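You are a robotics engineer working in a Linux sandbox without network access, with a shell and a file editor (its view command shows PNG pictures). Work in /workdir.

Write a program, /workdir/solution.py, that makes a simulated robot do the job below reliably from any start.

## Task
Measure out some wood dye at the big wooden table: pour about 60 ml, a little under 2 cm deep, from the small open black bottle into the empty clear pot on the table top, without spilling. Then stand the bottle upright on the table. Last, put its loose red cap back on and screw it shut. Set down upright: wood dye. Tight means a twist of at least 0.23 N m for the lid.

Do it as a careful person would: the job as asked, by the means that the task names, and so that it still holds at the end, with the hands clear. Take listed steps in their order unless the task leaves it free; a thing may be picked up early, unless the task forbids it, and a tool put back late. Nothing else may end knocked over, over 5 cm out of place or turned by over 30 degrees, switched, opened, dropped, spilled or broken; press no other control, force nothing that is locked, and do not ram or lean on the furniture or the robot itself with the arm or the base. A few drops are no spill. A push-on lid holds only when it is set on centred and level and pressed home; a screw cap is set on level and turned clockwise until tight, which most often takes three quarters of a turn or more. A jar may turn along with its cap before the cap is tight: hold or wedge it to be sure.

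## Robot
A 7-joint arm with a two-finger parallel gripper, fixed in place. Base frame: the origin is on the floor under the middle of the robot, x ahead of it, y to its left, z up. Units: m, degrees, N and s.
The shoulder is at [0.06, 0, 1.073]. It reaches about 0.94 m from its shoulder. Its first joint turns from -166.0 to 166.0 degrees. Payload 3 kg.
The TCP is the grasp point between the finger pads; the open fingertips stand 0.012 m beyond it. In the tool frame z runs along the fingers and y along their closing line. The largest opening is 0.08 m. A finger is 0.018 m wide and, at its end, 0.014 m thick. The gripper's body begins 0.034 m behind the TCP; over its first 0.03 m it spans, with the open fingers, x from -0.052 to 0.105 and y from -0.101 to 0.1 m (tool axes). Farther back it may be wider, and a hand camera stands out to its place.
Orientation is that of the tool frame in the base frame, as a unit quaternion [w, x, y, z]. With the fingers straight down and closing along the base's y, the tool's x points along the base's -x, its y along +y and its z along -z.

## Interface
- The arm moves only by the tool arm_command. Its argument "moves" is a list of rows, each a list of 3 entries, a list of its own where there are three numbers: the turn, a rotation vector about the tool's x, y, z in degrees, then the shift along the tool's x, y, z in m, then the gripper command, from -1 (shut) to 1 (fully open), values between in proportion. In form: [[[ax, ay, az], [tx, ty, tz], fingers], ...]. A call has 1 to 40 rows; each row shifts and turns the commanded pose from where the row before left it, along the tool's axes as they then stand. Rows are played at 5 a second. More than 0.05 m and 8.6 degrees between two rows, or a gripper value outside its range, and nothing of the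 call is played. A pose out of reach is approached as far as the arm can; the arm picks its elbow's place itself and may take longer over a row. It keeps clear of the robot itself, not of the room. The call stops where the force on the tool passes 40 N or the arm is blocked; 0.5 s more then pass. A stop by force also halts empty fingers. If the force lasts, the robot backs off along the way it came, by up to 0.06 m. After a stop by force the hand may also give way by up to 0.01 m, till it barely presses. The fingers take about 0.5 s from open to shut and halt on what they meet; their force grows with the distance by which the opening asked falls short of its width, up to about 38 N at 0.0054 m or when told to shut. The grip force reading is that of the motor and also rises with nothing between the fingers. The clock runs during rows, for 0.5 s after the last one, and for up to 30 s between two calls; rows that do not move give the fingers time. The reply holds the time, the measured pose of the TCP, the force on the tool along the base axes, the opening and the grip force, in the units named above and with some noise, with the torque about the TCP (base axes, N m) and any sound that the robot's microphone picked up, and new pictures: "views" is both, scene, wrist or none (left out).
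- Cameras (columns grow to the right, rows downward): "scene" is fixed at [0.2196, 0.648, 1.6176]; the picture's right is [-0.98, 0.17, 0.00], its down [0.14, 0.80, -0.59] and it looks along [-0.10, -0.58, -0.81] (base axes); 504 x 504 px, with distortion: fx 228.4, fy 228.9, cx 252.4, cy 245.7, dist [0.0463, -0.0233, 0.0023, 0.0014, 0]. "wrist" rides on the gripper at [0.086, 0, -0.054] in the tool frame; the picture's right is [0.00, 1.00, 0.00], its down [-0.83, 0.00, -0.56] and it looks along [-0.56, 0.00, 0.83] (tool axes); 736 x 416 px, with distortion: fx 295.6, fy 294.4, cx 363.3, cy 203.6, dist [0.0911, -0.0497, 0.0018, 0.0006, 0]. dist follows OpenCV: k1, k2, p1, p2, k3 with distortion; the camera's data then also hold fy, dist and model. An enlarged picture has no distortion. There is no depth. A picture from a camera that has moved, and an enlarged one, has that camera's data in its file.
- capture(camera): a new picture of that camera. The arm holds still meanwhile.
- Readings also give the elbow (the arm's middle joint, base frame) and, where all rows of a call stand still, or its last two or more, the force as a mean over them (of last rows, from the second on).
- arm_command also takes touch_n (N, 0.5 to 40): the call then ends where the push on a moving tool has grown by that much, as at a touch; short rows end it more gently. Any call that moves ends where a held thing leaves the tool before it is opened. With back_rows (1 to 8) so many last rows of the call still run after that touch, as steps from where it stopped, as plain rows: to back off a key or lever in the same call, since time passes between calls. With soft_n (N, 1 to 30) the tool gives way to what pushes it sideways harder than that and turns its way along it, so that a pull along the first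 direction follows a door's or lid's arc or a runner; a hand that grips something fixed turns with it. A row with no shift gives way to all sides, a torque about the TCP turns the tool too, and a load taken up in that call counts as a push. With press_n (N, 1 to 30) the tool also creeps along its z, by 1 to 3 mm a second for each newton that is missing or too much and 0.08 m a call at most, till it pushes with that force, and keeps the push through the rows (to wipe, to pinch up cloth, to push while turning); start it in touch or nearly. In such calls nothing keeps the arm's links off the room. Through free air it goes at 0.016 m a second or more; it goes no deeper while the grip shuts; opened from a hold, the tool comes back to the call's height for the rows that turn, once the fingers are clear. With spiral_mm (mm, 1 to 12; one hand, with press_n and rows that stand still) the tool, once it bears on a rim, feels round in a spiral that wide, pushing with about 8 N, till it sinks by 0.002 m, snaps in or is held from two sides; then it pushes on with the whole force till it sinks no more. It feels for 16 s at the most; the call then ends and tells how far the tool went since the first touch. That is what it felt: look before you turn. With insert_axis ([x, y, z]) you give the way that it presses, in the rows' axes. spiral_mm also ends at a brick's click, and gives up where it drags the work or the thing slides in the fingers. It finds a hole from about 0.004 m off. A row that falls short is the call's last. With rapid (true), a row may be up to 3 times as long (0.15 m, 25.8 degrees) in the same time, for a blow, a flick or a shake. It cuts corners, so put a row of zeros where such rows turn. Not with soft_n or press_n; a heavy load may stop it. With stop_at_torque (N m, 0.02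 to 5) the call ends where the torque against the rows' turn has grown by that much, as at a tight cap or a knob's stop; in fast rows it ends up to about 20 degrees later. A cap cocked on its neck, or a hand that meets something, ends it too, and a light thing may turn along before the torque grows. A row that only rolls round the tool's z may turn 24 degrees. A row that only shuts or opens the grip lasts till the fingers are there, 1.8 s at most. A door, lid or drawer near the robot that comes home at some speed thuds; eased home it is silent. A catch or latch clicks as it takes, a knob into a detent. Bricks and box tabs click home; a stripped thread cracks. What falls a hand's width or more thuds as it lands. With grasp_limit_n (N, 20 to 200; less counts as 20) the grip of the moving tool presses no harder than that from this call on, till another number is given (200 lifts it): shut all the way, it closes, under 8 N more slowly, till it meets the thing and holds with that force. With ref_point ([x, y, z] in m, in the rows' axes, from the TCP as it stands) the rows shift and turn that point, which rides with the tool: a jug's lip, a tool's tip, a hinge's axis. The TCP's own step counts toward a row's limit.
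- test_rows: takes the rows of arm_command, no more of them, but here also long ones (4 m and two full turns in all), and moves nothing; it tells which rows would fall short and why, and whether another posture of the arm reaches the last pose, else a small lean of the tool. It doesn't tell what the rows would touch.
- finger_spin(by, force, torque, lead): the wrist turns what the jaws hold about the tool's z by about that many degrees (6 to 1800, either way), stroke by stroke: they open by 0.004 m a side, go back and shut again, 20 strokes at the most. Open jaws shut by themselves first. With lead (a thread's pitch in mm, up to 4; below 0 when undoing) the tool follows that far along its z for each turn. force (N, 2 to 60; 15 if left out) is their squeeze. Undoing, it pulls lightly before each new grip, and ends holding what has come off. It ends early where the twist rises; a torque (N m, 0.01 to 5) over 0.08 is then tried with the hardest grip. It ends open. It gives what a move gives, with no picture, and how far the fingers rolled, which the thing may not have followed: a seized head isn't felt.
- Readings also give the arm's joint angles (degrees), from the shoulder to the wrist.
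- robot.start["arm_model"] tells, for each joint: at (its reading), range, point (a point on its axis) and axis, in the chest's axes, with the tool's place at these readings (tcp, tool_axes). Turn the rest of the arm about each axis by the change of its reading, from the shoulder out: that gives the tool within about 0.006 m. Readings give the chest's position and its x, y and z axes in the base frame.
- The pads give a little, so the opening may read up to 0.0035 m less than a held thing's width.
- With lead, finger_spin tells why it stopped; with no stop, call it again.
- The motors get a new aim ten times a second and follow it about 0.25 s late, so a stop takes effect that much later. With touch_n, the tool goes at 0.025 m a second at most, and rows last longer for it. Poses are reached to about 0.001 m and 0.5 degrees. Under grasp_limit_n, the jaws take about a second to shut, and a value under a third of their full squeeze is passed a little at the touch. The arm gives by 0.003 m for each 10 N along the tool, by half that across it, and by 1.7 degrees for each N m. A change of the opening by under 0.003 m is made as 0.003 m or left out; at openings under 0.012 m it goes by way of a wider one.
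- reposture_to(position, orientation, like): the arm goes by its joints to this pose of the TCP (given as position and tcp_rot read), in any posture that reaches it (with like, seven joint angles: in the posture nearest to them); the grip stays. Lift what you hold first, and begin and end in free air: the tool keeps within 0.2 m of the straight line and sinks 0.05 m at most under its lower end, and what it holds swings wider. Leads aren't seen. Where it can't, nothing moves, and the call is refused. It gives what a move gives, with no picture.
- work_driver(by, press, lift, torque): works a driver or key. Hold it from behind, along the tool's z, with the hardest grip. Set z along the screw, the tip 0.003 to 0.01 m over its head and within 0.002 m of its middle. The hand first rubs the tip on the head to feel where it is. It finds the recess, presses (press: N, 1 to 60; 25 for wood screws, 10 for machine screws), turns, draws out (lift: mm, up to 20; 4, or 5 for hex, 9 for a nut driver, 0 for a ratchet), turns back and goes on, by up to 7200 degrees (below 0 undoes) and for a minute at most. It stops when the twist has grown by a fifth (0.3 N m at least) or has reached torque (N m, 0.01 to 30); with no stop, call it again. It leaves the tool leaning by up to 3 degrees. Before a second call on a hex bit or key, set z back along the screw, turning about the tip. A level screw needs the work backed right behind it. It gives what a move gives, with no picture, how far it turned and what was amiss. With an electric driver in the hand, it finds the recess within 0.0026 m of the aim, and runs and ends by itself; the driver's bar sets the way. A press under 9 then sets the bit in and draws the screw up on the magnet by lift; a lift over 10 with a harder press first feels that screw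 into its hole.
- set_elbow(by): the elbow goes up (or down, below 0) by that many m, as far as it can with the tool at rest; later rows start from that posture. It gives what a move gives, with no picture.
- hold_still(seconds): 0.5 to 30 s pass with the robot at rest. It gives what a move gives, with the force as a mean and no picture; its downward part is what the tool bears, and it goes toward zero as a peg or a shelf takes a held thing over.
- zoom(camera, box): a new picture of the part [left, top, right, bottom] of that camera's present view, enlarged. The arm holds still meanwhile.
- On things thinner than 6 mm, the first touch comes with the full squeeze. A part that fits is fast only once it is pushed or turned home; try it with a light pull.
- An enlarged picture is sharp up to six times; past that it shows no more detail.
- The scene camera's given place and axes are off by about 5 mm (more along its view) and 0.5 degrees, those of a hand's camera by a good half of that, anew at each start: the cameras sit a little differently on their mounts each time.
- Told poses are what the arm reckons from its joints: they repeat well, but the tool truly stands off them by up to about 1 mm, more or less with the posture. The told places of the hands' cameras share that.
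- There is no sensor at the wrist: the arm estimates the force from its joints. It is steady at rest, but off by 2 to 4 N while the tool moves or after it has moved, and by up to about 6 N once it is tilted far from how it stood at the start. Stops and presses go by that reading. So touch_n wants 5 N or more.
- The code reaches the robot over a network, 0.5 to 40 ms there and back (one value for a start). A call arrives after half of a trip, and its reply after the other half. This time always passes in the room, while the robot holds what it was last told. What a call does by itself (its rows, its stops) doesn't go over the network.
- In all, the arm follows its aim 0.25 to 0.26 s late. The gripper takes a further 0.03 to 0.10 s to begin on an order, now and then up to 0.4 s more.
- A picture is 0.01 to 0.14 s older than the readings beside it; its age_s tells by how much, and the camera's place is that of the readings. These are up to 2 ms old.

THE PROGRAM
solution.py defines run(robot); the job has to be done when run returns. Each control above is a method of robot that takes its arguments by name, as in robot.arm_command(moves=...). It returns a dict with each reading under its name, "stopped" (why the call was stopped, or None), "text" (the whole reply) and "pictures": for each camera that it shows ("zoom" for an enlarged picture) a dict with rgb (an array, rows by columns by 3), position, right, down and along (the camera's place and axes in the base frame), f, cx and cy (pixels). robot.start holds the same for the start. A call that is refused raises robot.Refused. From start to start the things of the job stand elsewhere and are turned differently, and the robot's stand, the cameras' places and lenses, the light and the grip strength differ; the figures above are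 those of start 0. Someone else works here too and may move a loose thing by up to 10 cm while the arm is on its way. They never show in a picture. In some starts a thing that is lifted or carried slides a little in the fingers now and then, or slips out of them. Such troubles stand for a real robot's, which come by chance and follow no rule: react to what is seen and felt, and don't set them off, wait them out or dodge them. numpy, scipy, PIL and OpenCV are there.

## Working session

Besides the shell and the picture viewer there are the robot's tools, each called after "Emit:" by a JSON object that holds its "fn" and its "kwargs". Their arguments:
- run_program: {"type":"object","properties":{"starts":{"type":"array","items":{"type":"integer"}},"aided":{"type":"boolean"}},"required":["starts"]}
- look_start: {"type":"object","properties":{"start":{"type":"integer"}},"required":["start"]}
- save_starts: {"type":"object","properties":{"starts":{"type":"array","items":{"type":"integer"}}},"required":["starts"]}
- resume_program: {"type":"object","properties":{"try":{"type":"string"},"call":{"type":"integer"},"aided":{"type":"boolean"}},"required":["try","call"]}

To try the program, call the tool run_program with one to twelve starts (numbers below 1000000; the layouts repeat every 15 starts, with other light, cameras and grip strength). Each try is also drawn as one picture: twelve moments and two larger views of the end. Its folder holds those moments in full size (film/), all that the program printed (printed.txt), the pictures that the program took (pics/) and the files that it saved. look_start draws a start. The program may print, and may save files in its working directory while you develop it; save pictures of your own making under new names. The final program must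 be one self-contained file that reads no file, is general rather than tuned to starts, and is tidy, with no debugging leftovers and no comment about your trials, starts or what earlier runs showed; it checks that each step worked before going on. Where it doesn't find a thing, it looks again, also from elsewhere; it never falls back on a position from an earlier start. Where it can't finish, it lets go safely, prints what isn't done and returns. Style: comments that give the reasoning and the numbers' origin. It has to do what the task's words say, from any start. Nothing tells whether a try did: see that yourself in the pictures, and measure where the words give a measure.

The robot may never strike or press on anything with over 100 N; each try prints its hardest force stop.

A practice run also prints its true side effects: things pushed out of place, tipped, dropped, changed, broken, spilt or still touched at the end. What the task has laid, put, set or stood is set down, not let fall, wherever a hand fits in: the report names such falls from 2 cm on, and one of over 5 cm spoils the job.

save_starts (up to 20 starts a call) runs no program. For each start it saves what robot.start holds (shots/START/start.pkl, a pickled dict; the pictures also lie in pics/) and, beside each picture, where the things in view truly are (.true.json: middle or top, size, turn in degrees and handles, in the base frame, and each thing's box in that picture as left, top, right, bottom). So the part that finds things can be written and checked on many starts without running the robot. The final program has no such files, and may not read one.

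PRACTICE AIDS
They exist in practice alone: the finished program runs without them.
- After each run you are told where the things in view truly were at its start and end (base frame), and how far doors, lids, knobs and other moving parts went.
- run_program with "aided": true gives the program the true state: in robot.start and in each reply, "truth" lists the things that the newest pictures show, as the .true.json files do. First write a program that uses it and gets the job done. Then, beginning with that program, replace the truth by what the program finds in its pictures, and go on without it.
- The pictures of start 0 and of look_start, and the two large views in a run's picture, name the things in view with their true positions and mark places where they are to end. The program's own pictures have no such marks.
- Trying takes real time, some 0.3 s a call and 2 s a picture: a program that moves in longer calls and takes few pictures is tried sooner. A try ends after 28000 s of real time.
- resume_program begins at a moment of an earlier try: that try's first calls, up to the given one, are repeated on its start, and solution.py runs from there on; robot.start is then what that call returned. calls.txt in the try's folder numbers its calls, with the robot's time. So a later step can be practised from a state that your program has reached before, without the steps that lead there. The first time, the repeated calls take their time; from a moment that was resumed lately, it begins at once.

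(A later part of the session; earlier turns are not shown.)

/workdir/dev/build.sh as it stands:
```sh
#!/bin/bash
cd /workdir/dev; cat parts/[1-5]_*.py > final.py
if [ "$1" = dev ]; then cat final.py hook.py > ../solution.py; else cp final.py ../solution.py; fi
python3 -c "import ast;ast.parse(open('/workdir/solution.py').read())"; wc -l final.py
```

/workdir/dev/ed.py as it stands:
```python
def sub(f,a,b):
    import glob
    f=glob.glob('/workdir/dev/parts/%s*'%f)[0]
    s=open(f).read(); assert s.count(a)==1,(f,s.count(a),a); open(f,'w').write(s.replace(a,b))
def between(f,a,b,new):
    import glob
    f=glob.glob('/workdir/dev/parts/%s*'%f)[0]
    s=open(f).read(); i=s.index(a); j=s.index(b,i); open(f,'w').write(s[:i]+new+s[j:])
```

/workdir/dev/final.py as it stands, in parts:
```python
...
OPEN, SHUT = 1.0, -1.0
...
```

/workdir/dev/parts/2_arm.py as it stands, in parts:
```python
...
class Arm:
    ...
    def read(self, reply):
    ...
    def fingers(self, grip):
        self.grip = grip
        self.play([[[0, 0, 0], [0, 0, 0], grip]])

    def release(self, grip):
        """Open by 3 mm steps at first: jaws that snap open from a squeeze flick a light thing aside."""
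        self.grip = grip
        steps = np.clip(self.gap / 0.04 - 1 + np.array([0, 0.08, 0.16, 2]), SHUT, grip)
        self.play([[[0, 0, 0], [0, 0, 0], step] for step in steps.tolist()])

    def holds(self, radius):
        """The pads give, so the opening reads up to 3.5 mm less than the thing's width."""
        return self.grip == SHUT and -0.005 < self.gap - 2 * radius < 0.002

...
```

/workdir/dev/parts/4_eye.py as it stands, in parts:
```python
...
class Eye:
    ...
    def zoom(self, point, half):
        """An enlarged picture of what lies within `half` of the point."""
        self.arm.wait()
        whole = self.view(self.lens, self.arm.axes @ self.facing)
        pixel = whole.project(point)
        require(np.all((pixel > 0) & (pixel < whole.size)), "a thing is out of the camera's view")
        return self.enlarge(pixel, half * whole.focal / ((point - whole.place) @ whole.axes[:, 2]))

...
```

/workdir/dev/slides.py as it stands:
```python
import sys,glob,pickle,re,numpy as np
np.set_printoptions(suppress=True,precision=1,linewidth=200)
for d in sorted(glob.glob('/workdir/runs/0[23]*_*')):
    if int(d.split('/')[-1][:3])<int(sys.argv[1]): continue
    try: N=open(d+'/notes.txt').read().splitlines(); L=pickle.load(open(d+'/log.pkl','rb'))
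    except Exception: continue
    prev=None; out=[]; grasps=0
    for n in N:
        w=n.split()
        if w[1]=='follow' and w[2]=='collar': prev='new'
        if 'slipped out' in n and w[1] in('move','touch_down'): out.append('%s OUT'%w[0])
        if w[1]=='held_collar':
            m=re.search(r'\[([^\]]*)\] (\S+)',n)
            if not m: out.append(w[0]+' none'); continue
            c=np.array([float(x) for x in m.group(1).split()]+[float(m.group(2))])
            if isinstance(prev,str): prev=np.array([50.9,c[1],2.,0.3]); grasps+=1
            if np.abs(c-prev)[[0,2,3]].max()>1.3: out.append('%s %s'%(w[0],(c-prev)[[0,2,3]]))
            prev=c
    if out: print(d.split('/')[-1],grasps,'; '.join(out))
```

Emit:
{"fn": "resume_program", "kwargs": {"try": "031_start138", "call": 150, "aided": true}}

```text
start 138: the program ran to its end; ended at 201 s after 2 calls; force stops 0; side effects: none; picture: runs/033_start138/film.png
truly, at the start (base frame, m): wood dye bottle middle [0.458, 0.477, 0.944], turned -177.0 degrees; odds pot middle [0.61, 0.265, 0.912], turned -18.0 degrees; main table top [0.896, 0.422, 0.87], turned -45.0 degrees; release spray can middle [0.58, 0.438, 0.945], turned -165.0 degrees; lid middle [0.495, 0.396, 0.878], turned -135.0 degrees
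truly, at the end (base frame, m): wood dye bottle middle [0.455, 0.476, 0.944], turned -179.0 degrees; odds pot middle [0.61, 0.265, 0.912], turned -18.0 degrees; main table top [0.896, 0.422, 0.87], turned -45.0 degrees; lid middle [0.495, 0.396, 0.878], turned -135.0 degrees; release spray can middle [0.58, 0.438, 0.945], turned -165.0 degrees; rag middle [0.285, 0.633, 0.872], its own corners [[0.235, 0.734, 0.871], [0.174, 0.646, 0.871], [0.338, 0.535, 0.871], [0.386, 0.628, 0.871]], 100% lying open; rag middle [0.416, 0.699, 0.895], its own corners [[0.447, 0.665, 0.871], [0.314, 0.646, 0.878], [0.378, 0.633, 0.924], [0.539, 0.688, 0.876]], 16% lying open; rag middle [0.597, 0.608, 0.892], its own corners [[0.659, 0.553, 0.871], [0.535, 0.515, 0.871], [0.535, 0.612, 0.878], [0.684, 0.611, 0.877]], 23% lying open; work cap middle [0.525, 0.805, 1.076]; rusty steel bar middle [0.75, 0.311, 0.876], turned -65.0 degrees; sanding block middle [0.785, 0.417, 0.886], turned -40.0 degrees; round file middle [0.817, 0.534, 0.884], turned -50.0 degrees; bench vice jaw middle [0.489, 0.872, 1.006], slid to 0.0 (shut -0.014, open 0.036)
truly, parts that move: bench vice jaw slides from -14 (shut) to 36 (open) mm: 0 at the start, 0 to 0 on the way, 0 at the end
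([([0.455, 0.476, 0.944], 0)], 0.0573, 197.8)
([([0.455, 0.476, 0.944], 0)], 0.0796, 199.2)
([([0.455, 0.476, 0.944], 0)], 0.0796, 200.7)
```

Emit:
{"fn": "resume_program", "kwargs": {"try": "031_start136", "call": 152, "aided": true}}

```text
start 136: the program ran to its end; ended at 187 s after 2 calls; force stops 0; side effects: none; picture: runs/034_start136/film.png
truly, at the start (base frame, m): wood dye bottle middle [0.419, 0.495, 0.944], turned -177.0 degrees; odds pot middle [0.618, 0.26, 0.912], turned 33.0 degrees; main table top [0.861, 0.458, 0.87], turned -45.0 degrees
truly, at the end (base frame, m): wood dye bottle middle [0.391, 0.526, 0.944], turned -176.0 degrees; odds pot middle [0.618, 0.26, 0.912], turned 33.0 degrees; main table top [0.861, 0.458, 0.87], turned -45.0 degrees; lid middle [0.46, 0.431, 0.878], turned -135.0 degrees; release spray can middle [0.544, 0.474, 0.945], turned -165.0 degrees; rag middle [0.249, 0.668, 0.872], its own corners [[0.199, 0.77, 0.871], [0.139, 0.681, 0.871], [0.302, 0.571, 0.871], [0.35, 0.664, 0.871]], 100% lying open; rag middle [0.38, 0.734, 0.895], its own corners [[0.411, 0.701, 0.871], [0.278, 0.681, 0.878], [0.342, 0.668, 0.924], [0.503, 0.723, 0.876]], 16% lying open; rag middle [0.562, 0.644, 0.892], its own corners [[0.623, 0.589, 0.871], [0.5, 0.551, 0.871], [0.5, 0.648, 0.878], [0.649, 0.646, 0.877]], 23% lying open; work cap middle [0.489, 0.841, 1.076]; rusty steel bar middle [0.714, 0.347, 0.876], turned -65.0 degrees; sanding block middle [0.749, 0.453, 0.886], turned -40.0 degrees; round file middle [0.782, 0.569, 0.884], turned -50.0 degrees; bench vice jaw middle [0.453, 0.907, 1.006], slid to 0.0 (shut -0.014, open 0.036)
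truly, parts that move: bench vice jaw slides from -14 (shut) to 36 (open) mm: 0 at the start, 0 to 0 on the way, 0 at the end
([([0.397, 0.518, 0.944], 0)], 0.0574, 183.9)
([([0.391, 0.527, 0.944], 0)], 0.0794, 185.8)
([([0.391, 0.526, 0.944], 0)], 0.0794, 187.3)
```

```bash
cd /workdir; cat > solution.py <<'E'
import numpy as np
def where(r):
    return [(t['centre'],t.get('tilt'),t['yaw']) for t in r.get('truth',[]) if t['name']=='wood dye bottle'], r['finger_gap'], r['finger_force'], r['contact_force']
def run(robot):
    print(where(robot.start))
    robot.zoom(camera='wrist',box=[200,200,540,416])
    for g in (0.42,0.5,0.58,0.66,0.8,1.0):
        print(g,where(robot.arm_command(moves=[[[0,0,0],[0,0,0],g]])))
    robot.zoom(camera='wrist',box=[200,200,540,416])
    for i in range(6):
        print(where(robot.arm_command(moves=[[[0,0,0],[0,0,-0.003],1.0]])))
E
```

```text
(no output)
```

Emit:
{"fn": "resume_program", "kwargs": {"try": "031_start136", "call": 152, "aided": true}}

```text
start 136: the program ran to its end; ended at 194 s after 14 calls; force stops 0; side effects: none; picture: runs/035_start136/film.png
truly, at the start (base frame, m): wood dye bottle middle [0.419, 0.495, 0.944], turned -177.0 degrees; odds pot middle [0.618, 0.26, 0.912], turned 33.0 degrees; main table top [0.861, 0.458, 0.87], turned -45.0 degrees
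truly, at the end (base frame, m): wood dye bottle middle [0.397, 0.517, 0.944], turned -174.0 degrees; odds pot middle [0.618, 0.26, 0.912], turned 33.0 degrees; main table top [0.861, 0.458, 0.87], turned -45.0 degrees; lid middle [0.46, 0.431, 0.878], turned -135.0 degrees; release spray can middle [0.544, 0.474, 0.945], turned -165.0 degrees; rag middle [0.249, 0.668, 0.872], its own corners [[0.199, 0.77, 0.871], [0.139, 0.681, 0.871], [0.302, 0.571, 0.871], [0.35, 0.664, 0.871]], 100% lying open; rag middle [0.38, 0.734, 0.895], its own corners [[0.411, 0.701, 0.871], [0.278, 0.681, 0.878], [0.342, 0.668, 0.924], [0.503, 0.723, 0.876]], 16% lying open; rag middle [0.562, 0.644, 0.892], its own corners [[0.623, 0.589, 0.871], [0.5, 0.551, 0.871], [0.5, 0.648, 0.878], [0.649, 0.646, 0.877]], 23% lying open; work cap middle [0.489, 0.841, 1.076]; rusty steel bar middle [0.714, 0.347, 0.876], turned -65.0 degrees; sanding block middle [0.749, 0.453, 0.886], turned -40.0 degrees; round file middle [0.782, 0.569, 0.884], turned -50.0 degrees; bench vice jaw middle [0.453, 0.907, 1.006], slid to 0.0 (shut -0.014, open 0.036)
truly, parts that move: bench vice jaw slides from -14 (shut) to 36 (open) mm: 0 at the start, 0 to 0 on the way, 0 at the end
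([([0.397, 0.518, 0.944], 0, -174.0)], 0.0574, 43.1, [-3.9, 1.8, -2.8])
0.42 ([([0.397, 0.518, 0.944], 0, -174.0)], 0.0578, 22.3, [-4.0, 2.2, -3.1])
0.5 ([([0.397, 0.517, 0.944], 0, -174.0)], 0.0597, 0.0, [-4.2, 1.9, -3.2])
0.58 ([([0.397, 0.517, 0.944], 0, -174.0)], 0.0638, 0.0, [-4.3, 2.0, -3.3])
0.66 ([([0.397, 0.517, 0.944], 0, -174.0)], 0.0669, 0.0, [-4.3, 2.0, -3.4])
0.8 ([([0.397, 0.517, 0.944], 0, -174.0)], 0.0718, 0.0, [-4.3, 1.9, -3.4])
1.0 ([([0.397, 0.517, 0.944], 0, -174.0)], 0.0798, 0.1, [-4.3, 1.9, -3.4])
([([0.397, 0.517, 0.944], 0, -174.0)], 0.0798, 0.1, [-4.3, 3.0, -3.4])
([([0.397, 0.517, 0.944], 0, -174.0)], 0.0798, 0.0, [-3.3, 3.4, -3.6])
([([0.397, 0.517, 0.944], 0, -174.0)], 0.0798, 0.1, [-2.8, 2.5, -3.7])
([([0.397, 0.517, 0.944], 0, -174.0)], 0.0798, 0.1, [-1.3, 0.9, -1.7])
([([0.397, 0.517, 0.944], 0, -174.0)], 0.0798, 0.0, [-0.3, 0.7, -2.0])
([([0.397, 0.517, 0.944], 0, -174.0)], 0.0798, 0.0, [-0.9, 0.8, -3.3])
```

```bash
cd /workdir; cat > solution.py <<'E'
import numpy as np
def where(r):
    return [(t['centre'],t.get('tilt'),t['yaw']) for t in r.get('truth',[]) if t['name']=='wood dye bottle'], r['finger_gap'], r['finger_force']
def run(robot):
    print(where(robot.start))
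    g0=robot.start['finger_gap']/0.04-1
    for g in (g0-0.015,g0+0.065,g0+0.145,1.0):
        print(where(robot.arm_command(moves=[[[0,0,0],[0,0,0],g]])))
E
```

```text
(no output)
```

Emit:
{"fn": "resume_program", "kwargs": {"try": "031_start136", "call": 152, "aided": true}}

```text
start 136: the program ran to its end; ended at 188 s after 4 calls; force stops 0; side effects: none; picture: runs/036_start136/film.png
truly, at the start (base frame, m): wood dye bottle middle [0.419, 0.495, 0.944], turned -177.0 degrees; odds pot middle [0.618, 0.26, 0.912], turned 33.0 degrees; main table top [0.861, 0.458, 0.87], turned -45.0 degrees
truly, at the end (base frame, m): wood dye bottle middle [0.397, 0.517, 0.944], turned -174.0 degrees; odds pot middle [0.618, 0.26, 0.912], turned 33.0 degrees; main table top [0.861, 0.458, 0.87], turned -45.0 degrees; lid middle [0.46, 0.431, 0.878], turned -135.0 degrees; release spray can middle [0.544, 0.474, 0.945], turned -165.0 degrees; rag middle [0.562, 0.644, 0.892], its own corners [[0.623, 0.589, 0.871], [0.5, 0.551, 0.871], [0.5, 0.648, 0.878], [0.649, 0.646, 0.877]], 23% lying open; rag middle [0.249, 0.668, 0.872], its own corners [[0.199, 0.77, 0.871], [0.139, 0.681, 0.871], [0.302, 0.571, 0.871], [0.35, 0.664, 0.871]], 100% lying open; rag middle [0.38, 0.734, 0.895], its own corners [[0.411, 0.701, 0.871], [0.278, 0.681, 0.878], [0.342, 0.668, 0.924], [0.503, 0.723, 0.876]], 16% lying open; work cap middle [0.489, 0.841, 1.076]; sanding block middle [0.749, 0.453, 0.886], turned -40.0 degrees; round file middle [0.782, 0.569, 0.884], turned -50.0 degrees; rusty steel bar middle [0.714, 0.347, 0.876], turned -65.0 degrees; bench vice jaw middle [0.453, 0.907, 1.006], slid to 0.0 (shut -0.014, open 0.036)
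truly, parts that move: bench vice jaw slides from -14 (shut) to 36 (open) mm: 0 at the start, 0 to 0 on the way, 0 at the end
([([0.397, 0.518, 0.944], 0, -174.0)], 0.0574, 43.1)
([([0.397, 0.518, 0.944], 0, -174.0)], 0.0578, 22.6)
([([0.397, 0.517, 0.944], 0, -174.0)], 0.0597, 0.0)
([([0.397, 0.517, 0.944], 0, -174.0)], 0.0638, 0.0)
([([0.397, 0.517, 0.944], 0, -174.0)], 0.0798, 0.0)
```

Emit:
{"fn": "resume_program", "kwargs": {"try": "030_start102", "call": 144, "aided": true}}

```text
start 102: the program ran to its end; ended at 184 s after 4 calls; force stops 0; side effects: none; picture: runs/037_start102/film.png
truly, at the start (base frame, m): wood dye bottle middle [0.68, 0.092, 0.944], turned 169.0 degrees; odds pot middle [0.61, -0.162, 0.912], turned -113.0 degrees; main table top [0.932, -0.285, 0.87], turned -90.0 degrees; rag middle [0.649, 0.296, 0.872], its own corners [[0.685, 0.403, 0.871], [0.58, 0.384, 0.871], [0.617, 0.19, 0.871], [0.717, 0.222, 0.871]], 100% lying open; lid middle [0.63, -0.02, 0.878], turned -180.0 degrees
truly, at the end (base frame, m): wood dye bottle middle [0.675, 0.097, 0.944], turned 172.0 degrees; odds pot middle [0.61, -0.162, 0.912], turned -113.0 degrees; main table top [0.932, -0.285, 0.87], turned -90.0 degrees; lid middle [0.63, -0.02, 0.878], turned -180.0 degrees; release spray can middle [0.72, -0.05, 0.945], turned 150.0 degrees; rag middle [0.853, 0.058, 0.892], its own corners [[0.857, -0.025, 0.871], [0.743, 0.036, 0.871], [0.811, 0.105, 0.878], [0.915, -0.002, 0.877]], 23% lying open; rag middle [0.788, 0.25, 0.895], its own corners [[0.786, 0.204, 0.871], [0.678, 0.285, 0.878], [0.715, 0.23, 0.924], [0.867, 0.155, 0.876]], 16% lying open; rag middle [0.649, 0.296, 0.872], its own corners [[0.685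, 0.403, 0.871], [0.58, 0.384, 0.871], [0.617, 0.19, 0.871], [0.717, 0.222, 0.871]], 100% lying open; work cap middle [0.941, 0.248, 1.076]; round file middle [0.955, -0.15, 0.884], turned -95.0 degrees; sanding block middle [0.85, -0.21, 0.886], turned -85.0 degrees; bench vice jaw middle [0.962, 0.321, 1.006], slid to 0.0 (shut -0.014, open 0.036); rusty steel bar middle [0.75, -0.26, 0.876], turned -110.0 degrees; bench vice screw middle [0.962, 0.422, 0.954], turned to 0.0 degrees (shut -1260.0, open 3240.0)
truly, parts that move: bench vice jaw slides from -14 (shut) to 36 (open) mm: 0 at the start, 0 to 0 on the way, 0 at the end; bench vice screw turns from -1260 (shut) to 3240 (open) degrees: 0 at the start, 0 to 0 on the way, 0 at the end
([([0.674, 0.096, 0.944], 0, 173.0)], 0.0581, 34.9)
([([0.674, 0.096, 0.944], 0, 173.0)], 0.0581, 35.1)
([([0.675, 0.097, 0.944], 0, 172.0)], 0.061, 0.1)
([([0.675, 0.097, 0.944], 0, 172.0)], 0.064, 0.1)
([([0.675, 0.097, 0.944], 0, 172.0)], 0.0799, 0.1)
```

Emit:
{"fn": "resume_program", "kwargs": {"try": "030_start108", "call": 156, "aided": true}}

```text
start 108: the program ran to its end; ended at 194 s after 4 calls; force stops 0; side effects: none; picture: runs/038_start108/film.png
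truly, at the start (base frame, m): wood dye bottle middle [0.458, 0.477, 0.944], turned -177.0 degrees; odds pot middle [0.61, 0.265, 0.912], turned -18.0 degrees; main table top [0.896, 0.422, 0.87], turned -45.0 degrees
truly, at the end (base frame, m): wood dye bottle middle [0.452, 0.493, 0.944], turned 179.0 degrees; odds pot middle [0.61, 0.265, 0.912], turned -18.0 degrees; main table top [0.896, 0.422, 0.87], turned -45.0 degrees; lid middle [0.495, 0.396, 0.878], turned -135.0 degrees; release spray can middle [0.58, 0.438, 0.945], turned -165.0 degrees; rag middle [0.597, 0.608, 0.892], its own corners [[0.659, 0.553, 0.871], [0.535, 0.515, 0.871], [0.535, 0.612, 0.878], [0.684, 0.611, 0.877]], 23% lying open; rag middle [0.416, 0.699, 0.895], its own corners [[0.447, 0.665, 0.871], [0.314, 0.646, 0.878], [0.378, 0.633, 0.924], [0.539, 0.688, 0.876]], 16% lying open; rag middle [0.285, 0.633, 0.872], its own corners [[0.235, 0.734, 0.871], [0.174, 0.646, 0.871], [0.338, 0.535, 0.871], [0.386, 0.628, 0.871]], 100% lying open; round file middle [0.817, 0.534, 0.884], turned -50.0 degrees; work cap middle [0.525, 0.805, 1.076]; sanding block middle [0.785, 0.417, 0.886], turned -40.0 degrees; rusty steel bar middle [0.75, 0.311, 0.876], turned -65.0 degrees; bench vice jaw middle [0.489, 0.872, 1.006], slid to 0.0 (shut -0.014, open 0.036); brass plate middle [0.757, 0.177, 0.873], turned -50.0 degrees
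truly, parts that move: bench vice jaw slides from -14 (shut) to 36 (open) mm: 0 at the start, 0 to 0 on the way, 0 at the end
([([0.454, 0.49, 0.944], 0, -179.0)], 0.0576, 31.9)
([([0.454, 0.49, 0.944], 0, -179.0)], 0.0576, 20.4)
([([0.452, 0.492, 0.944], 0, -180.0)], 0.0607, 0.7)
([([0.452, 0.493, 0.944], 0, 179.0)], 0.0638, 0.0)
([([0.452, 0.493, 0.944], 0, 179.0)], 0.0797, 0.1)
```

```bash
cd /workdir/dev; cat > /tmp/e.py <<'E'
exec(open('/workdir/dev/ed.py').read())
between('2','''    def release(self''','''    def holds(''','''    def release(self, grip):
        """Ease the squeeze, then open by 3 mm at a time, and only then to `grip`: jaws that open at
        once can take a light thing along."""
        for opening in self.gap + np.array([-0.0006, 0.0026, 0.0058, 0.08]):
            self.fingers(float(np.clip(opening / 0.04 - 1, SHUT, grip)))

''')
E
python3 /tmp/e.py; ./build.sh dev
```

```text
1316 final.py
```

Emit:
{"fn": "run_program", "kwargs": {"starts": [141,142,143,144,145,146,147,148,149,150,151,152], "aided": true}}

```text
start 141: the program ran to its end; ended at 304 s after 222 calls; force stops 2, the hardest at 42 N; side effects: none; picture: runs/039_start141/film.png
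truly, at the start (base frame, m): wood dye bottle middle [0.385, 0.489, 0.944], turned -164.0 degrees; odds pot middle [0.61, 0.272, 0.912], turned -38.0 degrees; main table top [0.896, 0.422, 0.87], turned -45.0 degrees; release spray can middle [0.58, 0.438, 0.945], turned -165.0 degrees; lid middle [0.495, 0.396, 0.878], turned -135.0 degrees
truly, at the end (base frame, m): wood dye bottle middle [0.388, 0.498, 0.944], turned 24.0 degrees; odds pot middle [0.61, 0.272, 0.912], turned -38.0 degrees; main table top [0.896, 0.422, 0.87], turned -45.0 degrees; lid middle [0.388, 0.498, 1.014], turned 33.0 degrees; release spray can middle [0.58, 0.438, 0.945], turned -165.0 degrees; work cap middle [0.525, 0.805, 1.076]; rag middle [0.416, 0.699, 0.895], its own corners [[0.447, 0.665, 0.871], [0.314, 0.646, 0.878], [0.378, 0.633, 0.924], [0.539, 0.688, 0.876]], 16% lying open; rag middle [0.285, 0.633, 0.872], its own corners [[0.235, 0.734, 0.871], [0.174, 0.646, 0.871], [0.338, 0.535, 0.871], [0.386, 0.628, 0.871]], 100% lying open; rag middle [0.597, 0.608, 0.892], its own corners [[0.659, 0.553, 0.871], [0.535, 0.515, 0.871], [0.535, 0.612, 0.878], [0.684, 0.611, 0.877]], 23% lying open; bench vice jaw middle [0.489, 0.872, 1.006], slid to 0.0 (shut -0.014, open 0.036)
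truly, parts that move: bench vice jaw slides from -14 (shut) to 36 (open) mm: 0 at the start, 0 to 0 on the way, 0 at the end
The pot holds 61 ml.
Done.

start 142: the program ran to its end; ended at 299 s after 217 calls; force stops 2, the hardest at 43 N; side effects: none; picture: runs/039_start142/film.png
truly, at the start (base frame, m): wood dye bottle middle [0.402, 0.431, 0.944], turned 84.0 degrees; odds pot middle [0.582, 0.228, 0.912], turned 24.0 degrees; main table top [0.861, 0.387, 0.87], turned -45.0 degrees; release spray can middle [0.544, 0.403, 0.945], turned -165.0 degrees; lid middle [0.46, 0.361, 0.878], turned -135.0 degrees; brass plate middle [0.721, 0.141, 0.873], turned -50.0 degrees; rusty steel bar middle [0.714, 0.276, 0.876], turned -65.0 degrees
truly, at the end (base frame, m): wood dye bottle middle [0.395, 0.447, 0.944], turned -96.0 degrees; odds pot middle [0.582, 0.228, 0.912], turned 24.0 degrees; main table top [0.861, 0.387, 0.87], turned -45.0 degrees; lid middle [0.395, 0.447, 1.014], turned 41.0 degrees; release spray can middle [0.544, 0.403, 0.945], turned -165.0 degrees; work cap middle [0.49, 0.77, 1.076]; rag middle [0.562, 0.573, 0.892], its own corners [[0.623, 0.518, 0.871], [0.5, 0.48, 0.871], [0.5, 0.577, 0.878], [0.649, 0.575, 0.877]], 23% lying open; rag middle [0.38, 0.664, 0.895], its own corners [[0.411, 0.63, 0.871], [0.279, 0.61, 0.878], [0.342, 0.598, 0.924], [0.504, 0.652, 0.876]], 16% lying open; rag middle [0.249, 0.597, 0.872], its own corners [[0.2, 0.699, 0.871], [0.139, 0.611, 0.871], [0.302, 0.5, 0.871], [0.35, 0.593, 0.871]], 100% lying open; bench vice jaw middle [0.453, 0.837, 1.006], slid to 0.0 (shut -0.014, open 0.036)
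truly, parts that move: bench vice jaw slides from -14 (shut) to 36 (open) mm: 0 at the start, 0 to 0 on the way, 0 at the end
The pot holds 61 ml.
Done.

start 143: the program ran to its end; ended at 315 s after 247 calls; force stops 2, the hardest at 41 N; side effects: none; picture: runs/039_start143/film.png
truly, at the start (base frame, m): wood dye bottle middle [0.438, 0.502, 0.944], turned -17.0 degrees; odds pot middle [0.645, 0.26, 0.912], turned 121.0 degrees; main table top [0.896, 0.423, 0.87], turned -45.0 degrees
truly, at the end (base frame, m): wood dye bottle middle [0.453, 0.506, 0.944], turned 172.0 degrees; odds pot middle [0.645, 0.26, 0.912], turned 121.0 degrees; main table top [0.896, 0.423, 0.87], turned -45.0 degrees; lid middle [0.453, 0.506, 1.014], turned -21.0 degrees; release spray can middle [0.58, 0.439, 0.945], turned -165.0 degrees; work cap middle [0.525, 0.805, 1.076]; rag middle [0.597, 0.609, 0.892], its own corners [[0.659, 0.553, 0.871], [0.535, 0.515, 0.871], [0.535, 0.612, 0.878], [0.684, 0.611, 0.877]], 23% lying open; rag middle [0.416, 0.699, 0.895], its own corners [[0.447, 0.665, 0.871], [0.314, 0.646, 0.878], [0.378, 0.633, 0.924], [0.539, 0.688, 0.876]], 16% lying open; rag middle [0.284, 0.633, 0.872], its own corners [[0.235, 0.734, 0.871], [0.174, 0.646, 0.871], [0.338, 0.535, 0.871], [0.386, 0.628, 0.871]], 100% lying open; bench vice jaw middle [0.488, 0.872, 1.006], slid to 0.0 (shut -0.014, open 0.036)
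truly, parts that move: bench vice jaw slides from -14 (shut) to 36 (open) mm: 0 at the start, 0 to 0 on the way, 0 at the end; bench vice screw turns from -1260 (shut) to 3240 (open) degrees: 0 at the start, 0 to 0 on the way, 0 at the end
The pot holds 62 ml.
Done.

start 144: the program ran to its end; ended at 314 s after 244 calls; force stops 2, the hardest at 41 N; side effects: none; picture: runs/039_start144/film.png
truly, at the start (base frame, m): wood dye bottle middle [0.38, 0.511, 0.944], turned -169.0 degrees; odds pot middle [0.542, 0.264, 0.912], turned 130.0 degrees; main table top [0.825, 0.423, 0.87], turned -45.0 degrees
truly, at the end (base frame, m): wood dye bottle middle [0.393, 0.515, 0.944], turned 51.0 degrees; odds pot middle [0.542, 0.264, 0.912], turned 130.0 degrees; main table top [0.825, 0.423, 0.87], turned -45.0 degrees; lid middle [0.393, 0.515, 1.014], turned 20.0 degrees; release spray can middle [0.509, 0.439, 0.945], turned -165.0 degrees; work cap middle [0.454, 0.805, 1.076]; rag middle [0.527, 0.609, 0.892], its own corners [[0.588, 0.553, 0.871], [0.464, 0.515, 0.871], [0.464, 0.612, 0.878], [0.613, 0.611, 0.877]], 23% lying open; rag middle [0.345, 0.699, 0.895], its own corners [[0.376, 0.665, 0.871], [0.243, 0.646, 0.878], [0.307, 0.633, 0.924], [0.468, 0.688, 0.876]], 16% lying open; rag middle [0.214, 0.633, 0.872], its own corners [[0.164, 0.734, 0.871], [0.103, 0.646, 0.871], [0.267, 0.535, 0.871], [0.315, 0.628, 0.871]], 100% lying open
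truly, parts that move: bench vice jaw slides from -14 (shut) to 36 (open) mm: 0 at the start, 0 to 0 on the way, 0 at the end
The pot holds 59 ml.
Done.

start 145: the program ran to its end; ended at 400 s after 319 calls; force stops 2, the hardest at 43 N; side effects: none; picture: runs/039_start145/film.png
truly, at the start (base frame, m): wood dye bottle middle [0.475, 0.529, 0.944], turned 151.0 degrees; odds pot middle [0.696, 0.266, 0.912], turned -72.0 degrees; main table top [0.932, 0.458, 0.87], turned -45.0 degrees
truly, at the end (base frame, m): wood dye bottle middle [0.479, 0.535, 0.944], turned -21.0 degrees; odds pot middle [0.696, 0.266, 0.912], turned -72.0 degrees; main table top [0.932, 0.458, 0.87], turned -45.0 degrees; lid middle [0.479, 0.535, 1.014], turned 48.0 degrees; release spray can middle [0.615, 0.474, 0.945], turned -165.0 degrees; work cap middle [0.56, 0.841, 1.076]; rag middle [0.633, 0.644, 0.892], its own corners [[0.694, 0.589, 0.871], [0.57, 0.551, 0.871], [0.57, 0.647, 0.878], [0.719, 0.646, 0.877]], 23% lying open; rag middle [0.451, 0.734, 0.895], its own corners [[0.482, 0.7, 0.871], [0.349, 0.681, 0.878], [0.413, 0.668, 0.924], [0.574, 0.723, 0.876]], 16% lying open; rag middle [0.32, 0.668, 0.872], its own corners [[0.27, 0.77, 0.871], [0.21, 0.681, 0.871], [0.373, 0.571, 0.871], [0.421, 0.664, 0.871]], 100% lying open; bench vice jaw middle [0.524, 0.907, 1.006], slid to 0.0 (shut -0.014, open 0.036)
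truly, parts that move: bench vice jaw slides from -14 (shut) to 36 (open) mm: 0 at the start, 0 to 0 on the way, 0 at the end; bench vice screw turns from -1260 (shut) to 3240 (open) degrees: 0 at the start, 0 to 0 on the way, 0 at the end
Setback: what the hand held slipped out.
The pot holds 62 ml.
The cap stood on the rim.
Done.

start 146: the program ran to its end; ended at 293 s after 217 calls; force stops 2, the hardest at 42 N; side effects: none; picture: runs/039_start146/film.png
truly, at the start (base frame, m): wood dye bottle middle [0.442, 0.472, 0.944], turned -78.0 degrees; odds pot middle [0.616, 0.197, 0.912], turned -31.0 degrees; main table top [0.861, 0.387, 0.87], turned -45.0 degrees; rag middle [0.249, 0.597, 0.872], its own corners [[0.2, 0.699, 0.871], [0.139, 0.611, 0.871], [0.302, 0.5, 0.871], [0.35, 0.593, 0.871]], 100% lying open
truly, at the end (base frame, m): wood dye bottle middle [0.441, 0.48, 0.944], turned 118.0 degrees; odds pot middle [0.616, 0.197, 0.912], turned -31.0 degrees; main table top [0.861, 0.387, 0.87], turned -45.0 degrees; lid middle [0.441, 0.48, 1.014], turned -11.0 degrees; release spray can middle [0.544, 0.403, 0.945], turned -165.0 degrees; work cap middle [0.49, 0.77, 1.076]; rag middle [0.562, 0.573, 0.892], its own corners [[0.623, 0.518, 0.871], [0.5, 0.48, 0.871], [0.5, 0.577, 0.878], [0.649, 0.575, 0.877]], 23% lying open; rag middle [0.38, 0.664, 0.895], its own corners [[0.411, 0.63, 0.871], [0.279, 0.61, 0.878], [0.342, 0.598, 0.924], [0.504, 0.652, 0.876]], 16% lying open; rag middle [0.249, 0.597, 0.872], its own corners [[0.2, 0.699, 0.871], [0.139, 0.611, 0.871], [0.302, 0.5, 0.871], [0.35, 0.593, 0.871]], 100% lying open; bench vice jaw middle [0.453, 0.837, 1.006], slid to 0.0 (shut -0.014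, open 0.036); round file middle [0.782, 0.499, 0.884], turned -50.0 degrees
truly, parts that move: bench vice jaw slides from -14 (shut) to 36 (open) mm: 0 at the start, 0 to 0 on the way, 0 at the end; bench vice screw turns from -1260 (shut) to 3240 (open) degrees: 0 at the start, 0 to 0 on the way, 0 at the end
The pot holds 64 ml.
Done.

start 147: the program ran to its end; ended at 305 s after 240 calls; force stops 2, the hardest at 42 N; side effects: none; picture: runs/039_start147/film.png
truly, at the start (base frame, m): wood dye bottle middle [0.68, 0.092, 0.944], turned 169.0 degrees; odds pot middle [0.61, -0.162, 0.912], turned -113.0 degrees; main table top [0.932, -0.285, 0.87], turned -90.0 degrees
truly, at the end (base frame, m): wood dye bottle middle [0.682, 0.096, 0.944], turned -1.0 degrees; odds pot middle [0.61, -0.162, 0.912], turned -113.0 degrees; main table top [0.932, -0.285, 0.87], turned -90.0 degrees; lid middle [0.682, 0.096, 1.014], turned 14.0 degrees; release spray can middle [0.72, -0.05, 0.945], turned 150.0 degrees; work cap middle [0.941, 0.248, 1.076]; rag middle [0.853, 0.057, 0.892], its own corners [[0.857, -0.025, 0.871], [0.743, 0.036, 0.871], [0.811, 0.104, 0.878], [0.915, -0.002, 0.877]], 23% lying open; rag middle [0.788, 0.25, 0.895], its own corners [[0.786, 0.204, 0.871], [0.679, 0.284, 0.878], [0.715, 0.23, 0.924], [0.867, 0.155, 0.876]], 16% lying open; rag middle [0.649, 0.296, 0.872], its own corners [[0.685, 0.403, 0.871], [0.58, 0.383, 0.871], [0.617, 0.19, 0.871], [0.717, 0.221, 0.871]], 100% lying open; bench vice jaw middle [0.962, 0.321, 1.006], slid to 0.0 (shut -0.014, open 0.036)
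truly, parts that move: bench vice jaw slides from -14 (shut) to 36 (open) mm: 0 at the start, 0 to 0 on the way, 0 at the end; bench vice screw turns from -1260 (shut) to 3240 (open) degrees: 0 at the start, 0 to 0 on the way, 0 at the end
The pot holds 62 ml.
Done.

start 148: the program ran to its end; ended at 332 s after 237 calls; force stops 2, the hardest at 42 N; side effects: none; picture: runs/039_start148/film.png
truly, at the start (base frame, m): wood dye bottle middle [0.408, 0.412, 0.944], turned -3.0 degrees; odds pot middle [0.642, 0.178, 0.912], turned 38.0 degrees; main table top [0.896, 0.352, 0.87], turned -45.0 degrees; rag middle [0.285, 0.562, 0.872], its own corners [[0.235, 0.663, 0.871], [0.174, 0.575, 0.871], [0.338, 0.465, 0.871], [0.386, 0.558, 0.871]], 100% lying open; lid middle [0.495, 0.325, 0.878], turned -135.0 degrees; release spray can middle [0.58, 0.368, 0.945], turned -165.0 degrees; rag middle [0.416, 0.628, 0.895], its own corners [[0.447, 0.594, 0.871], [0.314, 0.575, 0.878], [0.378, 0.562, 0.924], [0.539, 0.617, 0.876]], 16% lying open
truly, at the end (base frame, m): wood dye bottle middle [0.408, 0.422, 0.944], turned -157.0 degrees; odds pot middle [0.642, 0.178, 0.912], turned 38.0 degrees; main table top [0.896, 0.352, 0.87], turned -45.0 degrees; lid middle [0.408, 0.422, 1.014], turned 71.0 degrees; release spray can middle [0.58, 0.368, 0.945], turned -165.0 degrees; work cap middle [0.525, 0.735, 1.076]; rag middle [0.416, 0.628, 0.895], its own corners [[0.447, 0.594, 0.871], [0.314, 0.575, 0.878], [0.378, 0.562, 0.924], [0.539, 0.617, 0.876]], 16% lying open; rag middle [0.285, 0.562, 0.872], its own corners [[0.235, 0.663, 0.871], [0.174, 0.575, 0.871], [0.338, 0.465, 0.871], [0.386, 0.558, 0.871]], 100% lying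 open; rag middle [0.597, 0.538, 0.892], its own corners [[0.659, 0.483, 0.871], [0.535, 0.444, 0.871], [0.535, 0.541, 0.878], [0.684, 0.54, 0.877]], 23% lying open; bench vice jaw middle [0.489, 0.801, 1.006], slid to 0.0 (shut -0.014, open 0.036)
truly, parts that move: bench vice jaw slides from -14 (shut) to 36 (open) mm: 0 at the start, 0 to 0 on the way, 0 at the end
The pot holds 66 ml.
Done.

start 149: the program ran to its end; ended at 324 s after 232 calls; force stops 2, the hardest at 41 N; side effects: none; picture: runs/039_start149/film.png
truly, at the start (base frame, m): wood dye bottle middle [0.486, 0.504, 0.944], turned -122.0 degrees; odds pot middle [0.66, 0.232, 0.912], turned -1.0 degrees; main table top [0.896, 0.423, 0.87], turned -45.0 degrees; rag middle [0.284, 0.633, 0.872], its own corners [[0.235, 0.734, 0.871], [0.174, 0.646, 0.871], [0.338, 0.535, 0.871], [0.386, 0.628, 0.871]], 100% lying open
truly, at the end (base frame, m): wood dye bottle middle [0.486, 0.506, 0.944], turned 67.0 degrees; odds pot middle [0.66, 0.232, 0.912], turned -1.0 degrees; main table top [0.896, 0.423, 0.87], turned -45.0 degrees; lid middle [0.486, 0.506, 1.014], turned -32.0 degrees; release spray can middle [0.58, 0.439, 0.945], turned -165.0 degrees; rag middle [0.597, 0.609, 0.892], its own corners [[0.659, 0.553, 0.871], [0.535, 0.515, 0.871], [0.535, 0.612, 0.878], [0.684, 0.611, 0.877]], 23% lying open; rag middle [0.416, 0.699, 0.895], its own corners [[0.447, 0.665, 0.871], [0.314, 0.646, 0.878], [0.378, 0.633, 0.924], [0.539, 0.688, 0.876]], 16% lying open; rag middle [0.284, 0.633, 0.872], its own corners [[0.235, 0.734, 0.871], [0.174, 0.646, 0.871], [0.338, 0.535, 0.871], [0.386, 0.628, 0.871]], 100% lying open; round file middle [0.817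, 0.534, 0.884], turned -50.0 degrees; sanding block middle [0.785, 0.417, 0.886], turned -40.0 degrees
truly, parts that move: bench vice jaw slides from -14 (shut) to 36 (open) mm: 0 at the start, 0 to 0 on the way, 0 at the end
The pot holds 59 ml.
The cap stood on the rim.
Done.

start 150: the program ran to its end; ended at 294 s after 217 calls; force stops 2, the hardest at 40 N; side effects: none; picture: runs/039_start150/film.png
truly, at the start (base frame, m): wood dye bottle middle [0.391, 0.459, 0.944], turned 32.0 degrees; odds pot middle [0.553, 0.246, 0.912], turned 152.0 degrees; main table top [0.861, 0.387, 0.87], turned -45.0 degrees; release spray can middle [0.544, 0.403, 0.945], turned -165.0 degrees; lid middle [0.46, 0.361, 0.878], turned -135.0 degrees
truly, at the end (base frame, m): wood dye bottle middle [0.393, 0.467, 0.944], turned -123.0 degrees; odds pot middle [0.553, 0.246, 0.912], turned 152.0 degrees; main table top [0.861, 0.387, 0.87], turned -45.0 degrees; lid middle [0.393, 0.467, 1.014], turned 70.0 degrees; release spray can middle [0.544, 0.403, 0.945], turned -165.0 degrees; work cap middle [0.49, 0.77, 1.076]; rag middle [0.38, 0.664, 0.895], its own corners [[0.411, 0.63, 0.871], [0.279, 0.61, 0.878], [0.342, 0.598, 0.924], [0.504, 0.652, 0.876]], 16% lying open; rag middle [0.562, 0.573, 0.892], its own corners [[0.623, 0.518, 0.871], [0.5, 0.48, 0.871], [0.5, 0.577, 0.878], [0.649, 0.575, 0.877]], 23% lying open; rag middle [0.249, 0.597, 0.872], its own corners [[0.2, 0.699, 0.871], [0.139, 0.611, 0.871], [0.302, 0.5, 0.871], [0.35, 0.593, 0.871]], 100% lying open
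The pot holds 59 ml.
Done.

start 151: the program ran to its end; ended at 338 s after 240 calls; force stops 2, the hardest at 42 N; side effects: none; picture: runs/039_start151/film.png
truly, at the start (base frame, m): wood dye bottle middle [0.419, 0.495, 0.944], turned -177.0 degrees; odds pot middle [0.618, 0.26, 0.912], turned 33.0 degrees; main table top [0.861, 0.458, 0.87], turned -45.0 degrees
truly, at the end (base frame, m): wood dye bottle middle [0.402, 0.525, 0.944], turned 37.0 degrees; odds pot middle [0.618, 0.26, 0.912], turned 33.0 degrees; main table top [0.861, 0.458, 0.87], turned -45.0 degrees; lid middle [0.402, 0.525, 1.014], turned 80.0 degrees; release spray can middle [0.544, 0.474, 0.945], turned -165.0 degrees; work cap middle [0.49, 0.841, 1.076]; rag middle [0.562, 0.644, 0.892], its own corners [[0.623, 0.589, 0.871], [0.5, 0.551, 0.871], [0.5, 0.647, 0.878], [0.649, 0.646, 0.877]], 23% lying open; rag middle [0.38, 0.734, 0.895], its own corners [[0.411, 0.7, 0.871], [0.279, 0.681, 0.878], [0.342, 0.668, 0.924], [0.504, 0.723, 0.876]], 16% lying open; rag middle [0.249, 0.668, 0.872], its own corners [[0.2, 0.77, 0.871], [0.139, 0.681, 0.871], [0.302, 0.571, 0.871], [0.35, 0.664, 0.871]], 100% lying open; bench vice jaw middle [0.453, 0.907, 1.006], slid to 0.0 (shut -0.014, open 0.036)
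truly, parts that move: bench vice jaw slides from -14 (shut) to 36 (open) mm: 0 at the start, 0 to 0 on the way, 0 at the end
The pot holds 64 ml.
Done.

start 152: the program ran to its end; ended at 417 s after 310 calls; force stops 2, the hardest at 42 N; side effects: none; picture: runs/039_start152/film.png
truly, at the start (base frame, m): wood dye bottle middle [0.517, 0.538, 0.944], turned -65.0 degrees; odds pot middle [0.675, 0.302, 0.912], turned -172.0 degrees; rag middle [0.32, 0.668, 0.872], its own corners [[0.27, 0.77, 0.871], [0.21, 0.681, 0.871], [0.373, 0.571, 0.871], [0.421, 0.664, 0.871]], 100% lying open
truly, at the end (base frame, m): wood dye bottle middle [0.52, 0.53, 0.944], turned 99.0 degrees; odds pot middle [0.675, 0.302, 0.912], turned -172.0 degrees; main table top [0.932, 0.458, 0.87], turned -45.0 degrees; lid middle [0.52, 0.53, 1.014], turned -49.0 degrees; release spray can middle [0.615, 0.474, 0.945], turned -165.0 degrees; rag middle [0.633, 0.644, 0.892], its own corners [[0.694, 0.589, 0.871], [0.57, 0.551, 0.871], [0.57, 0.647, 0.878], [0.719, 0.646, 0.877]], 23% lying open; rag middle [0.451, 0.734, 0.895], its own corners [[0.482, 0.7, 0.871], [0.349, 0.681, 0.878], [0.413, 0.668, 0.924], [0.574, 0.723, 0.876]], 16% lying open; rag middle [0.32, 0.668, 0.872], its own corners [[0.27, 0.77, 0.871], [0.21, 0.681, 0.871], [0.373, 0.571, 0.871], [0.421, 0.664, 0.871]], 100% lying open; round file middle [0.852, 0.569, 0.884], turned -50.0 degrees; sanding block middle [0.82, 0.453, 0.886], turned -40.0 degrees
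truly, parts that move: bench vice jaw slides from -14 (shut) to 36 (open) mm: 0 at the start, 0 to 0 on the way, 0 at the end
Setback: the bottle has slid in the fingers.
The pot holds 60 ml.
Done.
```

```bash
cd /workdir; python3 dev/ev.py 039; python3 dev/slides.py 39; wc -l dev/parts/*.py; cat dev/build.sh
```

```text
039_start141 | ml 19.6@84.5/84.63 60.8@89.06/88.96 | rip 2.4 2.9 7.7 max 2.9 | seat 0.1536 | total [246, 259, 259] | twist 0.19 0.15
039_start142 | ml 19.6@81.78/81.63 60.8@85.85/85.6 | rip 3.2 3.1 13.2 max 3.2 | seat 0.1532 | total [246, 259, 259] | twist 0.14 0.23
039_start143 | ml 34.8@85.92/85.53 62.2@88.41/88.46 | rip 2.7 3.9 11.6 max 3.9 | seat 0.1531 | total [245, 257, 258] | twist 0.13 0.15
039_start144 | ml 25.1@86.47/86.3 58.7@90.31/90.37 | rip 4.4 4.9 15.2 max 4.9 | seat 0.1529 | total [245, 258, 258] | twist 0.22 0.15
039_start145 | ml 18.9@84.77/84.86 61.5@89.38/89.38 | rip 2.1 2.2 6.0 max 2.2 | seat 0.176 0.1582 | total [244, 258, 259] | twist 0.17 0.15 | #61 move SETBACK what the hand held slipped out
039_start146 | ml 14.2@82.01/81.95 64.3@86.74/86.63 | rip 3.3 3.3 9.4 max 3.9 | seat 0.1534 | total [245, 258, 258] | twist 0.16 0.17
039_start147 | ml 36.2@82.42/82.63 61.5@85.24/85.22 | rip 2.7 4.1 14.2 max 4.1 | seat 0.1536 | total [247, 258, 259] | twist 0.19 0.17
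039_start148 | ml 32.7@82.24/82.07 56.5@85/84.82 65.8@85.45/85.42 | rip 3.0 5.5 10.7 max 5.5 | seat 0.1533 | total [245, 258, 258] | twist 0.18 0.13
039_start149 | ml 27.2@82.37/82.15 58.7@85.64/85.7 | rip 2.1 2.1 9.7 max 2.1 | seat 0.1759 0.1536 | total [246, 258, 258] | twist 0.18 0.15
039_start150 | ml 12.1@81.86/81.65 58.7@86.63/86.49 | rip 3.9 3.9 7.2 max 3.9 | seat 0.1534 | total [245, 258, 259] | twist 0.13 0.14
039_start151 | ml 17.6@81.97/82.04 45.3@86.49/86.13 63.6@87.95/87.68 | rip 2.4 2.9 9.4 max 2.9 | seat 0.1531 | total [245, 258, 257] | twist 0.24 0.18
039_start152 | ml 16.2@82.27/82.07 55.8@86.66/86.36 60.1@86.66/86.36 | rip 3.3 3.7 13.8 max 3.7 | seat 0.153 | total [245, 257, 257] | twist 0.15 0.13 | #143 pour_dye SETBACK the bottle has slid in the fingers
039_start145 2 #61 OUT; #63 none
039_start149 1 #75 [-0.2 -2.5  0.6]
039_start151 1 #93 [-0.3 -3.3  4.1]; #129 [-4.6 -1.2  1.4]; #164 [-10.3   1.4  -1. ]
039_start152 2 #75 [ 0.3 -3.   4.1]; #143 [ 0.2 -1.9  2. ]; #234 [-1.4  0.1 -0.1]
  163 dev/parts/1_head.py
  122 dev/parts/2_arm.py
  367 dev/parts/3_pictures.py
  153 dev/parts/4_eye.py
  511 dev/parts/5_job.py
 1316 total
#!/bin/bash
cd /workdir/dev; cat parts/[1-5]_*.py > final.py
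if [ "$1" = dev ]; then cat final.py hook.py > ../solution.py; else cp final.py ../solution.py; fi
python3 -c "import ast;ast.parse(open('/workdir/solution.py').read())"; wc -l final.py
```

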